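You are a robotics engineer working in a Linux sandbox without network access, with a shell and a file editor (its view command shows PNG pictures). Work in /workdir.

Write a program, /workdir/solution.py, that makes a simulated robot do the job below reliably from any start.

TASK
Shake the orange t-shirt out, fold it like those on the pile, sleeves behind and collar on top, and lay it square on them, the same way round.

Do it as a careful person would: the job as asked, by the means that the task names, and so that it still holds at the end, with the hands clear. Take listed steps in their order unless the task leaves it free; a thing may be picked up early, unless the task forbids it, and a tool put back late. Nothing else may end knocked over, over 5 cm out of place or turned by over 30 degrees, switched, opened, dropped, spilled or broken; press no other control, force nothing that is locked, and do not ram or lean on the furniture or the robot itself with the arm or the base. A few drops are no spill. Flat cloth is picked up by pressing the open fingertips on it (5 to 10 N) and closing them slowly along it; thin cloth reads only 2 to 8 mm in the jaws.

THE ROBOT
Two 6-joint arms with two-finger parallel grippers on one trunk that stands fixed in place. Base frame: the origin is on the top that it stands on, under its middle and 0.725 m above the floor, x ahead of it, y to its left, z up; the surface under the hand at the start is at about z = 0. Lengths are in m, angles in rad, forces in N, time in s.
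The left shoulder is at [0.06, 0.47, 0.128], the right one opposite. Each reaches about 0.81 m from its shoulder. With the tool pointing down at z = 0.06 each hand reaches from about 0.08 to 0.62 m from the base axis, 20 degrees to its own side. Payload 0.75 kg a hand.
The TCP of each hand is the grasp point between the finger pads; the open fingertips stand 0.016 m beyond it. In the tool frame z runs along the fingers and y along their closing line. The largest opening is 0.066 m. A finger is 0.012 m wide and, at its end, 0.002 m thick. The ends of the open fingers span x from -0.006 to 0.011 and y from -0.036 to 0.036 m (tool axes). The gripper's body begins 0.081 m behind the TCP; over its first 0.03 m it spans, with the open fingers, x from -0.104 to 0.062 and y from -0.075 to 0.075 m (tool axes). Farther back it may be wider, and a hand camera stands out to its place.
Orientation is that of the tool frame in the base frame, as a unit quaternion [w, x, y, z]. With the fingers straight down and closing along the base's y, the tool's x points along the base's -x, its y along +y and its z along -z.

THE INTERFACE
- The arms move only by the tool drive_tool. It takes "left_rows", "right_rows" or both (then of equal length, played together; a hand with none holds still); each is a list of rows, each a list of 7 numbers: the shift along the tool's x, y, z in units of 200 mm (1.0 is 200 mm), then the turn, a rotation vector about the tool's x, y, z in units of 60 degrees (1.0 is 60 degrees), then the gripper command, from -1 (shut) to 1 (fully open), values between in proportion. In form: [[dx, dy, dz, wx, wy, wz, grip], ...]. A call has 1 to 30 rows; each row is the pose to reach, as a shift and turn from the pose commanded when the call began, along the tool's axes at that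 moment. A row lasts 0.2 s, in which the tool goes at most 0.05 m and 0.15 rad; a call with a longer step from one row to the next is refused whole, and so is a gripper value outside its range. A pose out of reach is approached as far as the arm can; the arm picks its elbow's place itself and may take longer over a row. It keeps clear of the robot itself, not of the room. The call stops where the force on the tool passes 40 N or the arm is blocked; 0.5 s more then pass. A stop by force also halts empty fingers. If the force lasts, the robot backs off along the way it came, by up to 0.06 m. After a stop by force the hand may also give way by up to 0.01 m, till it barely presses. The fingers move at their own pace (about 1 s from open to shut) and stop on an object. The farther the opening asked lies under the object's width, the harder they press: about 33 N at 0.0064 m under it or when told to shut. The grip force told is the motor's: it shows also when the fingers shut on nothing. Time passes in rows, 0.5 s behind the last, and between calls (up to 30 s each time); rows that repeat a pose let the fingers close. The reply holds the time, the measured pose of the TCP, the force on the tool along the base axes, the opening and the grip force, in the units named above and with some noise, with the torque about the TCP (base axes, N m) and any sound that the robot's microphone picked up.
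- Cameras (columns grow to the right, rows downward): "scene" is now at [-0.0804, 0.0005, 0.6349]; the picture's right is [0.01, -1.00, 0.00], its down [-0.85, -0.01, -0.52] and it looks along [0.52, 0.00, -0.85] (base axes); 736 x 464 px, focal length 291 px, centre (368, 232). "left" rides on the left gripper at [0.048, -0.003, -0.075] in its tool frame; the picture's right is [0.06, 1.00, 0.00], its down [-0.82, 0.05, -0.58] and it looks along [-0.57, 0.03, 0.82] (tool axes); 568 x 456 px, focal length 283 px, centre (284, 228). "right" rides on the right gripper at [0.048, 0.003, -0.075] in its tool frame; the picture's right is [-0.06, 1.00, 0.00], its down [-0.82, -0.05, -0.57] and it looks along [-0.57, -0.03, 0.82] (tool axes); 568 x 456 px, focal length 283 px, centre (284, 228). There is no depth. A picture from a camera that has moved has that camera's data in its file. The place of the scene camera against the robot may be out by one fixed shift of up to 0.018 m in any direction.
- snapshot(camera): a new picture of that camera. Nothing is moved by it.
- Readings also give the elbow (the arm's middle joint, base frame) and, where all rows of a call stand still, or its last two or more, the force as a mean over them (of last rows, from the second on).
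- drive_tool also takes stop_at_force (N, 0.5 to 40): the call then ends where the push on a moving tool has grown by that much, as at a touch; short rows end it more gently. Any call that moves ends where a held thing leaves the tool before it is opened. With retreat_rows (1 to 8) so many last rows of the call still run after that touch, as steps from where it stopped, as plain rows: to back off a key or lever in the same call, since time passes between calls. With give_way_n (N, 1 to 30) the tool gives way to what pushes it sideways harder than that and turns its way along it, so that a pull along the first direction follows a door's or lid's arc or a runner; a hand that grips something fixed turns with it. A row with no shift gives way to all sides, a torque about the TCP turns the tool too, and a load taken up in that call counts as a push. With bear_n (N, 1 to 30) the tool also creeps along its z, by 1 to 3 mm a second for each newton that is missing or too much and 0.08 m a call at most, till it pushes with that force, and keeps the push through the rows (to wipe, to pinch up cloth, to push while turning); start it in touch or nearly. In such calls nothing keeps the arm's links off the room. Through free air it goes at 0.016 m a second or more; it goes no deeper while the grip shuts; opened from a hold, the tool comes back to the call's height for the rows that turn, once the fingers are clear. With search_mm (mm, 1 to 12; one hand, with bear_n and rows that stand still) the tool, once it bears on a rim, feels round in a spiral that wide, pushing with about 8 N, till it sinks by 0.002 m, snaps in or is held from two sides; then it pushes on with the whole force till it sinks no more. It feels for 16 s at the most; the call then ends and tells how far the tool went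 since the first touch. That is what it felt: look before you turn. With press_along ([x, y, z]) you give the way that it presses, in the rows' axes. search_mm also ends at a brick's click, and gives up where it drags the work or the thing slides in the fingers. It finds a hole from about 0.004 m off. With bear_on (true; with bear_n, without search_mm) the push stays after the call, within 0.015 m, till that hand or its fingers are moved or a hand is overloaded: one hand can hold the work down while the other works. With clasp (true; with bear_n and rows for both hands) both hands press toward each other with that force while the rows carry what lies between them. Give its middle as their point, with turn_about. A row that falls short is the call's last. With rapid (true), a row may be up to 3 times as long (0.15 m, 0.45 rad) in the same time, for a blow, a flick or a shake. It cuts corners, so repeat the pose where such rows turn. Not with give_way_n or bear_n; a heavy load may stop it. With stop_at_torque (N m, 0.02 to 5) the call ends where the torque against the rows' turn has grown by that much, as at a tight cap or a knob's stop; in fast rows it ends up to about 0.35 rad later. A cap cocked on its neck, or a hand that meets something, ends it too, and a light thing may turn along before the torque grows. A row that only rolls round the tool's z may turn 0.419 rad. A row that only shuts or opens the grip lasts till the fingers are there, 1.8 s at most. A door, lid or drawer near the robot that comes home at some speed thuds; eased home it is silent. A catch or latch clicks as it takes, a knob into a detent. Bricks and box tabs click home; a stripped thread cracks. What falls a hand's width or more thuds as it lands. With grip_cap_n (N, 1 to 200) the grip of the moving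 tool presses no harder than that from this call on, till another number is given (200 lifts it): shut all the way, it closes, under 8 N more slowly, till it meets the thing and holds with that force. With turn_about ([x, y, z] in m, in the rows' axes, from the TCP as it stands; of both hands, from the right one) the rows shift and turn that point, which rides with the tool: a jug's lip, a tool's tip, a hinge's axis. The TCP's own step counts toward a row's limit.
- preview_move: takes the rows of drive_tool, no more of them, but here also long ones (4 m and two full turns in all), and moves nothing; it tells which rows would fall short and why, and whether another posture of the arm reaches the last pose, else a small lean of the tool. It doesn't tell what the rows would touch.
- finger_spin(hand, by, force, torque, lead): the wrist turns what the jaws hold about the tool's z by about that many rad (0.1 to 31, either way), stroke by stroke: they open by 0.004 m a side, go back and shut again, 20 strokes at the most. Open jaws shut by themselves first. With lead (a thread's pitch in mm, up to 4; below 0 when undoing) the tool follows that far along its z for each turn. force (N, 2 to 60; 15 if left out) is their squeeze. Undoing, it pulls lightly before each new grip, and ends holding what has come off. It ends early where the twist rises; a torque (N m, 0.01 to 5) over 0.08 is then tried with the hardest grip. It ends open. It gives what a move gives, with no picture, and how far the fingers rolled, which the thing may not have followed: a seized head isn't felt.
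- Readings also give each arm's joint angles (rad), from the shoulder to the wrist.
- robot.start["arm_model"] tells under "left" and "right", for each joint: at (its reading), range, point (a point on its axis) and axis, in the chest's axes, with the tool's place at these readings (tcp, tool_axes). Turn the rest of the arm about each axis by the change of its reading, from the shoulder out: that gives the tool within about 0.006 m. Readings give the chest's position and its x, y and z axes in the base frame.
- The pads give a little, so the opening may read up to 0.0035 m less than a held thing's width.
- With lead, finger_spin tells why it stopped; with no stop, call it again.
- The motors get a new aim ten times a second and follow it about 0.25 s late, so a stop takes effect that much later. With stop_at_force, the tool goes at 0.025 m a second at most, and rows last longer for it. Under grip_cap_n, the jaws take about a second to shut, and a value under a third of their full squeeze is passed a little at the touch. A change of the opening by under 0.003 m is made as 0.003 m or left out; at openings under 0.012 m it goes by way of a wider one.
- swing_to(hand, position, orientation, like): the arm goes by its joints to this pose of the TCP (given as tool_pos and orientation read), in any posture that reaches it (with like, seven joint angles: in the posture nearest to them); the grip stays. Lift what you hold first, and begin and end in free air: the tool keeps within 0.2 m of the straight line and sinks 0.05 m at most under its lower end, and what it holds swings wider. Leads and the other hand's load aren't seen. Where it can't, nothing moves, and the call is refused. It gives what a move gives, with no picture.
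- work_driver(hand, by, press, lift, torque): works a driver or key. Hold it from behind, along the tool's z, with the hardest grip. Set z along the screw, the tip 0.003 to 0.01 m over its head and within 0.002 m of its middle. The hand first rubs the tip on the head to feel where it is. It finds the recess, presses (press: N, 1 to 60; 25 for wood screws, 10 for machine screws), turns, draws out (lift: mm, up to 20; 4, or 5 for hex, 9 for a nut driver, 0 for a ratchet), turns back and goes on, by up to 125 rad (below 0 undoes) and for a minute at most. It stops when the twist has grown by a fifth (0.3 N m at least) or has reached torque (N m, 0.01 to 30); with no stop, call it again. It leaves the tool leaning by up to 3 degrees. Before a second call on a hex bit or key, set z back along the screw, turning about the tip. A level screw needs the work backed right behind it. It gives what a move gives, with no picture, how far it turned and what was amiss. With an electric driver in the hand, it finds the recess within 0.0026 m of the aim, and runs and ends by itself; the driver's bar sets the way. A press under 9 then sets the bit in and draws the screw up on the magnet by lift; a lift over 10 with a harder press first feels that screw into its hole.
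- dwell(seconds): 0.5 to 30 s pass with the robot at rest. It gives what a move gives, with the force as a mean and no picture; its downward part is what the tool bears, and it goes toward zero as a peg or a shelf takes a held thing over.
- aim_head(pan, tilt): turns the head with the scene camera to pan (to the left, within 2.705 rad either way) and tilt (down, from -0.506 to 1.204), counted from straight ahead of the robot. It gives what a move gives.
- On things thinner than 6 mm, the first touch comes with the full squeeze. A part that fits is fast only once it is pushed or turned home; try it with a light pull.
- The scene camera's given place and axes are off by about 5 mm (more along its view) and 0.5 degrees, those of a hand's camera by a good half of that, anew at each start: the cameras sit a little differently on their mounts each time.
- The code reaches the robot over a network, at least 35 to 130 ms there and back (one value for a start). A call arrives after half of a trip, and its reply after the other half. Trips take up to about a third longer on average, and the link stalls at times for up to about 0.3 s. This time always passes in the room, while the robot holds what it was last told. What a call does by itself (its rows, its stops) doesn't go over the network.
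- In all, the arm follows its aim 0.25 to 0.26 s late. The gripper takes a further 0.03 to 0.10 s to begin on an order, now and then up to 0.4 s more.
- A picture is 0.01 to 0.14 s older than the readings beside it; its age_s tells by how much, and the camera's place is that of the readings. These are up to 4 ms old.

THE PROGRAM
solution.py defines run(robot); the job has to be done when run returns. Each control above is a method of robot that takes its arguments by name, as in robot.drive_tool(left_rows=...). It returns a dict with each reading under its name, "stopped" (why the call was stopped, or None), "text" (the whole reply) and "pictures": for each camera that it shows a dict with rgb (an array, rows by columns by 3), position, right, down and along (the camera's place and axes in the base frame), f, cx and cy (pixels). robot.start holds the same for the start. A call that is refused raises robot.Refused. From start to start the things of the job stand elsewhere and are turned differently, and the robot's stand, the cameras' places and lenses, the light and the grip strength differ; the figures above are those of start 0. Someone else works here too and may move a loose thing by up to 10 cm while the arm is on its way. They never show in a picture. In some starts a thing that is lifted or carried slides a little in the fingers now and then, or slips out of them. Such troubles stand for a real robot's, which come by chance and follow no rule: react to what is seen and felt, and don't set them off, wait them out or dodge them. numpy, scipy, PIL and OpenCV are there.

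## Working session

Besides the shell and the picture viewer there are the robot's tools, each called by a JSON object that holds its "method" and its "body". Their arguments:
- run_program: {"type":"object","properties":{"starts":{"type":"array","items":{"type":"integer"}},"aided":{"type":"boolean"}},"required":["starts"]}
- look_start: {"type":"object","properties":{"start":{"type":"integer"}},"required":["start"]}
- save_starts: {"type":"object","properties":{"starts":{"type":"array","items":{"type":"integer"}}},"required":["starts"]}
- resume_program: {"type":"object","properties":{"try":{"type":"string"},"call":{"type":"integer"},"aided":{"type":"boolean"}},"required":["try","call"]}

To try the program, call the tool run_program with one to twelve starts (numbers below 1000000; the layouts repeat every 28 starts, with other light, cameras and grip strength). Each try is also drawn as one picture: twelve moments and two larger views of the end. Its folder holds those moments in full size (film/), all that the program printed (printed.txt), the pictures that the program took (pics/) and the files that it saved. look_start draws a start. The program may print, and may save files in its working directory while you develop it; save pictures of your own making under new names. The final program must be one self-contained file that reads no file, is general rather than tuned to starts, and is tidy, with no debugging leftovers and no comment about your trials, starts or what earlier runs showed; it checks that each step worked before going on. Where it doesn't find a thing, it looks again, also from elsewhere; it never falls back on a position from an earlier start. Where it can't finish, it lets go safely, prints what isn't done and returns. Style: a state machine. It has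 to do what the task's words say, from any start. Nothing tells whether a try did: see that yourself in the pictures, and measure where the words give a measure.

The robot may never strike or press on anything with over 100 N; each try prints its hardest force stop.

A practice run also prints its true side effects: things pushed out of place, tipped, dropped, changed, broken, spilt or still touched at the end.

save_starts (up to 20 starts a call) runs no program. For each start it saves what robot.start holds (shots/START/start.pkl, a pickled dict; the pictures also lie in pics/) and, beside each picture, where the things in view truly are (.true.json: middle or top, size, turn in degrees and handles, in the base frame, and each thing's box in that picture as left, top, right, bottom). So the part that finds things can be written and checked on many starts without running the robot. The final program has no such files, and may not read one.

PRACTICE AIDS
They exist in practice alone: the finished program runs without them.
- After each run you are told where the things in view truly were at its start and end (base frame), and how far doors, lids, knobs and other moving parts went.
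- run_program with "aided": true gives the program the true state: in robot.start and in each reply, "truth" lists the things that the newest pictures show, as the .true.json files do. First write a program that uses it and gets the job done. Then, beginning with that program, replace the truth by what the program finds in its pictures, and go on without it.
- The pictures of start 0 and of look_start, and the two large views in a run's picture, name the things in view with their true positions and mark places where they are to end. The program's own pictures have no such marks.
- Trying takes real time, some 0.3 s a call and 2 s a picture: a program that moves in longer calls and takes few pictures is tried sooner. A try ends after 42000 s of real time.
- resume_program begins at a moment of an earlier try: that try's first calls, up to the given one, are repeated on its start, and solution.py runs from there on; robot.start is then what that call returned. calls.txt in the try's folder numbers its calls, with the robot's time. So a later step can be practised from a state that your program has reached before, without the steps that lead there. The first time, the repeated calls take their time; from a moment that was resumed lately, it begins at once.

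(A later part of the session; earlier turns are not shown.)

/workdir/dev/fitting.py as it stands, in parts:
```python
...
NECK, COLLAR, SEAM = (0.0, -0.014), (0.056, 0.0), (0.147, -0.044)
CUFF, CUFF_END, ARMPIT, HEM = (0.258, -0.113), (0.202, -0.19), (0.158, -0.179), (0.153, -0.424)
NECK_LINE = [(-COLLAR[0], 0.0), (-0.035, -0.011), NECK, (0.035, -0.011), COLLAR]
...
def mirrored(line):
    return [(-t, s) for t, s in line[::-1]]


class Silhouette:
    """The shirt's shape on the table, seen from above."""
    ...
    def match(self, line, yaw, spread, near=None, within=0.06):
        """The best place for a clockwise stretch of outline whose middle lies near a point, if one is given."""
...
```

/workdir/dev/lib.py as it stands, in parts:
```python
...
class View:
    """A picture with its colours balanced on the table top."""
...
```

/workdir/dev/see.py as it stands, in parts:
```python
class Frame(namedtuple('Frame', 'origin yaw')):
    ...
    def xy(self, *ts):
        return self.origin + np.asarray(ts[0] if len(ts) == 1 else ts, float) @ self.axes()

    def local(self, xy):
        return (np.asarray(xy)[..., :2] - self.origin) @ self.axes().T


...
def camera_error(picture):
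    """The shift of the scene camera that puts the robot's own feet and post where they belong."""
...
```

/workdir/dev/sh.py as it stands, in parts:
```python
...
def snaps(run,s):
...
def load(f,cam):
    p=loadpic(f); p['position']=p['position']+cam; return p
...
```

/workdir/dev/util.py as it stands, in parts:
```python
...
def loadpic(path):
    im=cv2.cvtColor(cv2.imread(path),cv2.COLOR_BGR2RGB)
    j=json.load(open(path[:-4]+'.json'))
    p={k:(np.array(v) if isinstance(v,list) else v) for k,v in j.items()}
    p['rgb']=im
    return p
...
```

View /workdir/dev/o.png

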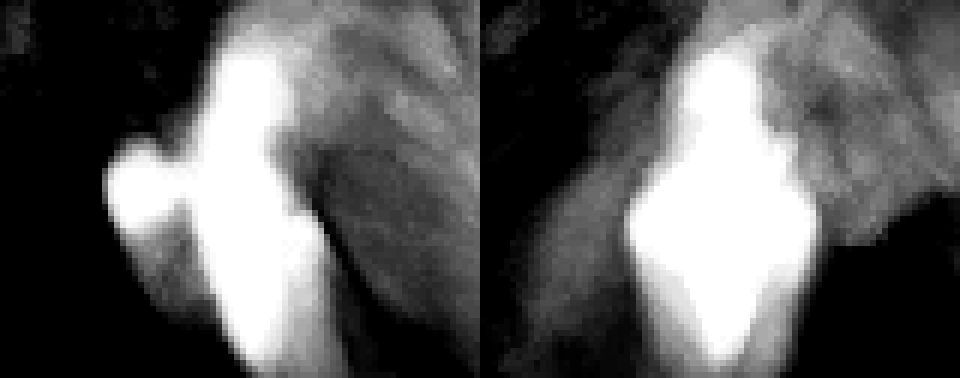

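```bash
cd /workdir/dev; COLS=3 python3 sh.py 013 S,strip,hangP,ready,placed,end 2 raw; tail -n 22 ../runs/013_start2/log.txt | grep -v OFF | cut -c1-220; grep -c . ../runs/013_start2/log.txt; python3 - <<'E'
import pickle
r=pickle.load(open('/workdir/runs/013_start2/rec.pkl','rb'))
T=[x[3]['truth'] for x in r if x[3].get('truth')][-1]
print(T)
E
```

```text
  #68 t=139.1 (4946s) n=13 rapid | l [0.196, 0.4, 0.239] F[2.6, -2.8, 4.3] w0.0238 | r [0.195, -0.4, 0.237] F[-1.1, 0.6, -4.9] w0.024 
LOOK strip
  #69 snap scene [[0.345, 0.111, 0.015], [0.293, 0.092, 0.002], [0.159, -0.116, 0.001], [0.136, -0.128, 0.024]] [0.231, -0.09, 0.019] 0.37
STRIP 0.8 [-0.016 -0.045] [[-0.1, 0.06], [-0.117, 0.084], [-0.074, 0.082], [-0.085, 0.076], [-0.093, 0.056]] [-0.    -0.376]
PILE [ 0.478 -0.129] 47.0 True
  #70 t=142.8 (4953s) n=9 rapid | l [0.198, 0.073, 0.086] F[0.1, 7.7, 1.6] w0.0396 | r [0.292, 0.012, 0.083] F[-8.8, -13.8, -0.5] w0.0401 
  #71 t=143.8 (4959s) n=2 | l [0.199, 0.067, 0.03] F[-0.6, -2.9, 3.7] w0.0396 | r [0.293, 0.014, 0.029] F[0.2, 2.0, 3.5] w0.0401 
  #72 t=152.2 (5264s) n=9 bear_n | l [0.201, 0.059, 0.018] F[-1.5, 5.4, 10.2] w0.0077 | r [0.294, 0.017, 0.025] F[1.4, 0.7, 9.4] w0.0038 
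PINCH left [0.2   0.063 0.029] [0.201 0.059 0.018] 0.008 lean 0.7
PINCH right [0.293 0.016 0.029] [0.294 0.017 0.025] 0.004 lean 0.32
  #73 t=154.4 (5303s) n=6 | l [0.2, 0.061, 0.25] F[0.6, -0.4, -5.7] w0.0031 | r [0.292, 0.019, 0.253] F[4.7, 7.3, 0.2] w0.0036 
LOOK hangP
  #74 snap scene [[0.349, 0.044, 0.143], [0.191, 0.111, 0.127], [0.189, 0.131, 0.019], [0.285, 0.126, 0.001]] [0.246, -0.02, 0.015] 0.18
  #75 t=157.1 (5353s) n=10 | l [0.326, -0.215, 0.229] F[-2.5, 13.9, 0.9] w0.0029 | r [0.4, -0.286, 0.237] F[9.1, 4.8, 4.5] w0.0036 
LOOK ready
  #76 snap scene [[0.445, -0.301, 0.123], [0.335, -0.184, 0.1], [0.306, -0.179, 0.016], [0.358, -0.207, 0.022]] [0.35, -0.306, 0.001] 0.15
  #77 t=159.8 (5406s) n=10 | l [0.507, -0.02, 0.071] F[6.6, -7.8, 0.8] w0.0029 | r [0.573, -0.09, 0.075] F[-16.3, -11.1, -1.3] w0.0036 
LOOK placed
  #78 snap scene [[0.593, -0.163, 0.009], [0.406, -0.062, 0.042], [0.258, -0.115, 0.006], [0.378, -0.194, 0.038]] [0.409, -0.293, 0.04] 0.41
  #79 t=164.9 (5470s) n=14 rapid | l [0.2, 0.4, 0.239] F[1.8, -3.2, 5.1] w0.03 | r [0.2, -0.398, 0.242] F[2.5, 2.1, 3.9] w0.0305 
LOOK end
  #80 snap scene [[0.589, -0.164, 0.007], [0.4, -0.065, 0.041], [0.258, -0.115, 0.006], [0.378, -0.195, 0.037]] [0.41, -0.293, 0.032] 0.42
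120
[{'name': 'orange t-shirt', 'centre': [0.446, -0.153, 0.045], 'corners': [[0.259, -0.104, 0.002], [0.373, -0.295, 0.004], [0.605, -0.157, 0.037], [0.502, -0.006, 0.055]], 'top_z': 0.083, 'own_corners': [[0.589, -0.164, 0.007], [0.4, -0.065, 0.041], [0.258, -0.115, 0.006], [0.378, -0.195, 0.037]], 'lies_open': 0.42, 'neck': [0.41, -0.293, 0.032]}, {'name': 'folded teal t-shirt', 'centre': [0.48, -0.131, 0.031], 'size': [0.189, 0.229, 0.021], 'yaw': 136.0, 'tilt': 0, 'foot_top_z': [0.021, 0.042]}]
```

View /workdir/dev/o.png

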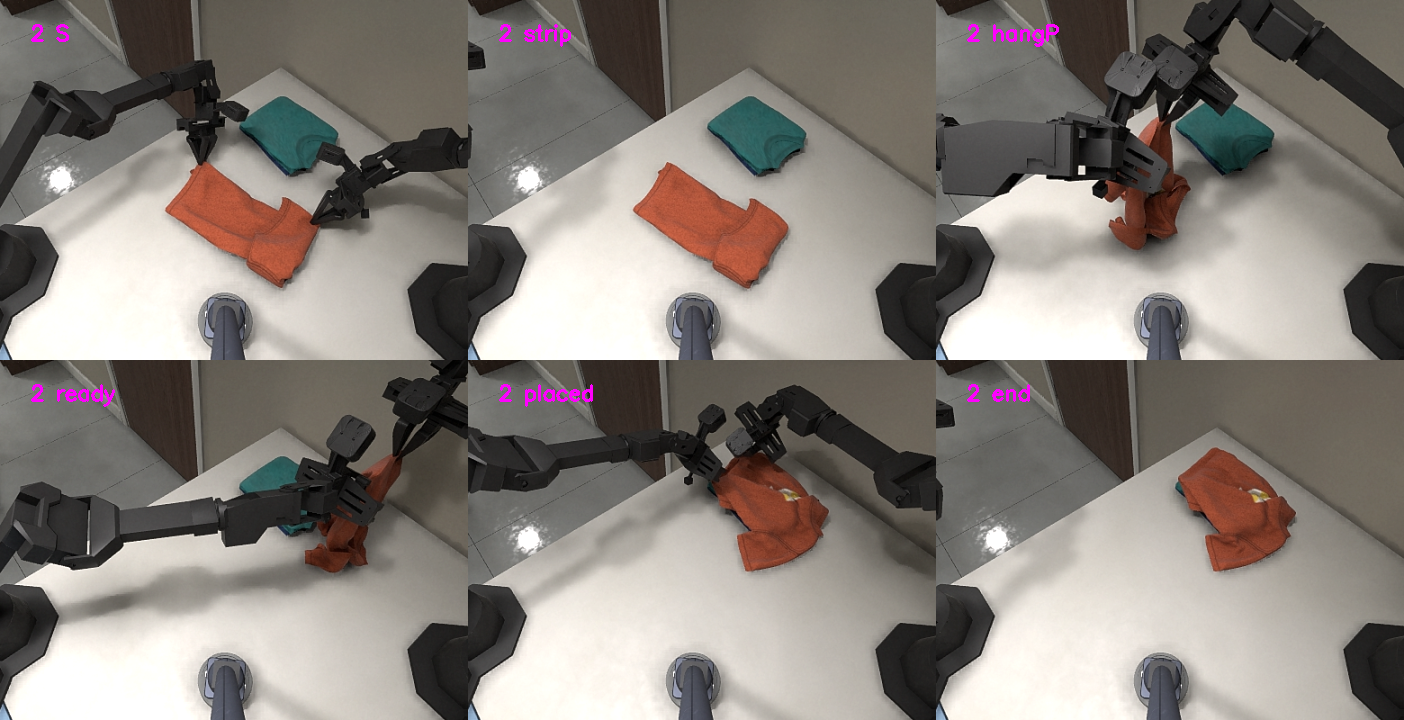

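```bash
cd /workdir/dev; cat > t9.py <<'E'
from sh import *
src=''.join(open(f).read() for f in('lib.py','see.py','fitting.py')); exec(src)
R=math.radians
YOKE=mirrored([(0.125,-0.033)])+NECK_LINE+[(0.125,-0.033)]
for run in('010','013'):
  for s in range(12):
    L,cam=snaps(run,s)
    for t,f,T in L:
        if t in('H','T'):
            p=loadpic(f); 
            if run=='010': cam=camera_error(loadpic(L[0][1]))
            p['position']=p['position']+cam
            S=Silhouette(View(p)); T=[x for x in T if 'orange' in x['name']][0]
            out=[]
            for sg in(1,-1):
                m=S.match(YOKE,R(-25*sg),R(28),near=np.array([0.29,0.085-sg*0.06]),within=0.1)
                out.append((round(m.quality,2),round(math.degrees(m.frame.yaw)),(m.frame.xy(NECK)-T['neck'][:2]).round(3).tolist()))
            if t=='T':
                k=S.match([(0.155,-0.32),HEM,(-0.05,HEM[1])],R(190),R(30),near=np.array([0.33,0.2 if run=='013' else 0.05]),within=0.12)
                out=[o[0] for o in out]+[round(k.quality,2),round(math.degrees(k.frame.yaw)),k.frame.local(np.array(T['own_corners'][1])).round(3)]
            print(run,s,t,*out)
E
python3 t9.py
```

```text
010 0 H (0.91, -30, [0.0, 0.001]) (0.7, -3, [0.041, 0.138])
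010 0 T 0.65 0.61 0.88 179 [ 0.124 -0.385]
010 1 H (0.87, -20, [0.003, 0.012]) (0.83, -2, [0.024, 0.116])
010 1 T 0.59 0.26 0.82 166 [ 0.127 -0.412]
010 2 H (0.83, -23, [0.067, 0.108]) (0.83, -22, [0.068, 0.11])
010 2 T 0.59 0.39 0.94 162 [ 0.12  -0.417]
010 3 H (0.93, -25, [0.006, 0.007]) (0.76, 7, [0.032, 0.163])
010 3 T 0.65 0.63 0.76 189 [ 0.108 -0.375]
010 4 H (0.78, -22, [0.002, 0.001]) (0.7, 4, [0.028, 0.154])
010 4 T 0.72 0.33 0.8 179 [ 0.1   -0.409]
010 5 H (0.87, -23, [-0.005, -0.001]) (0.8, 0, [0.02, 0.121])
010 5 T 0.67 0.3 0.88 179 [ 0.126 -0.421]
010 6 H (0.78, -22, [0.004, 0.01]) (0.85, 8, [0.015, 0.137])
010 6 T 0.61 0.39 0.88 177 [ 0.145 -0.418]
010 7 H (1.0, -18, [0.004, 0.011]) (0.85, 0, [0.024, 0.135])
010 7 T 0.67 0.39 0.82 172 [ 0.128 -0.429]
010 8 H (0.8, -14, [0.003, 0.014]) (0.8, 1, [0.013, 0.118])
010 8 T 0.61 0.57 1.0 172 [ 0.148 -0.414]
010 10 H (0.89, -19, [0.005, 0.009]) (0.76, -4, [0.027, 0.116])
010 10 T 0.67 0.67 0.73 179 [ 0.132 -0.415]
010 11 H (0.76, -23, [0.005, 0.019]) (0.87, -7, [0.032, 0.117])
010 11 T 0.74 0.61 0.73 176 [ 0.11  -0.404]
013 0 H (1.0, -27, [0.003, 0.004]) (0.65, -4, [0.033, 0.122])
013 0 T 0.46 0.59 1.0 197 [ 0.148 -0.41 ]
013 1 H (1.0, -34, [0.004, 0.005]) (0.7, -11, [0.058, 0.13])
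013 1 T 0.57 0.61 0.96 204 [ 0.143 -0.414]
013 2 H (0.78, -31, [-0.007, -0.003]) (0.7, -4, [0.039, 0.135])
013 2 T 0.37 0.57 1.0 205 [ 0.148 -0.413]
013 3 H (0.83, -42, [0.005, 0.004]) (0.74, -12, [0.075, 0.138])
013 3 T 0.61 0.59 1.0 201 [ 0.145 -0.411]
013 4 H (0.83, -5, [0.021, 0.113]) (0.83, -5, [0.022, 0.114])
013 4 T 0.54 0.65 1.0 202 [ 0.143 -0.42 ]
013 5 H (0.83, -21, [0.002, 0.012]) (0.87, -4, [0.024, 0.113])
013 5 T 0.59 0.63 1.0 204 [ 0.148 -0.413]
013 6 H (0.85, -23, [-0.003, 0.001]) (0.83, -1, [0.023, 0.124])
013 6 T 0.57 0.61 0.94 205 [ 0.14  -0.408]
013 7 H (0.76, -22, [0.002, 0.022]) (0.76, -1, [0.028, 0.127])
013 7 T 0.57 0.61 1.0 199 [ 0.15  -0.413]
013 8 T 0.59 0.7 1.0 203 [ 0.152 -0.412]
013 9 H (0.8, -14, [0.002, 0.016]) (0.74, 5, [0.011, 0.117])
013 9 T 0.54 0.54 0.98 198 [ 0.136 -0.409]
013 10 T 0.52 0.57 1.0 202 [ 0.149 -0.412]
013 11 H (1.0, -24, [0.004, 0.007]) (0.85, -4, [0.033, 0.129])
013 11 T 0.57 0.7 0.86 208 [ 0.122 -0.396]
```

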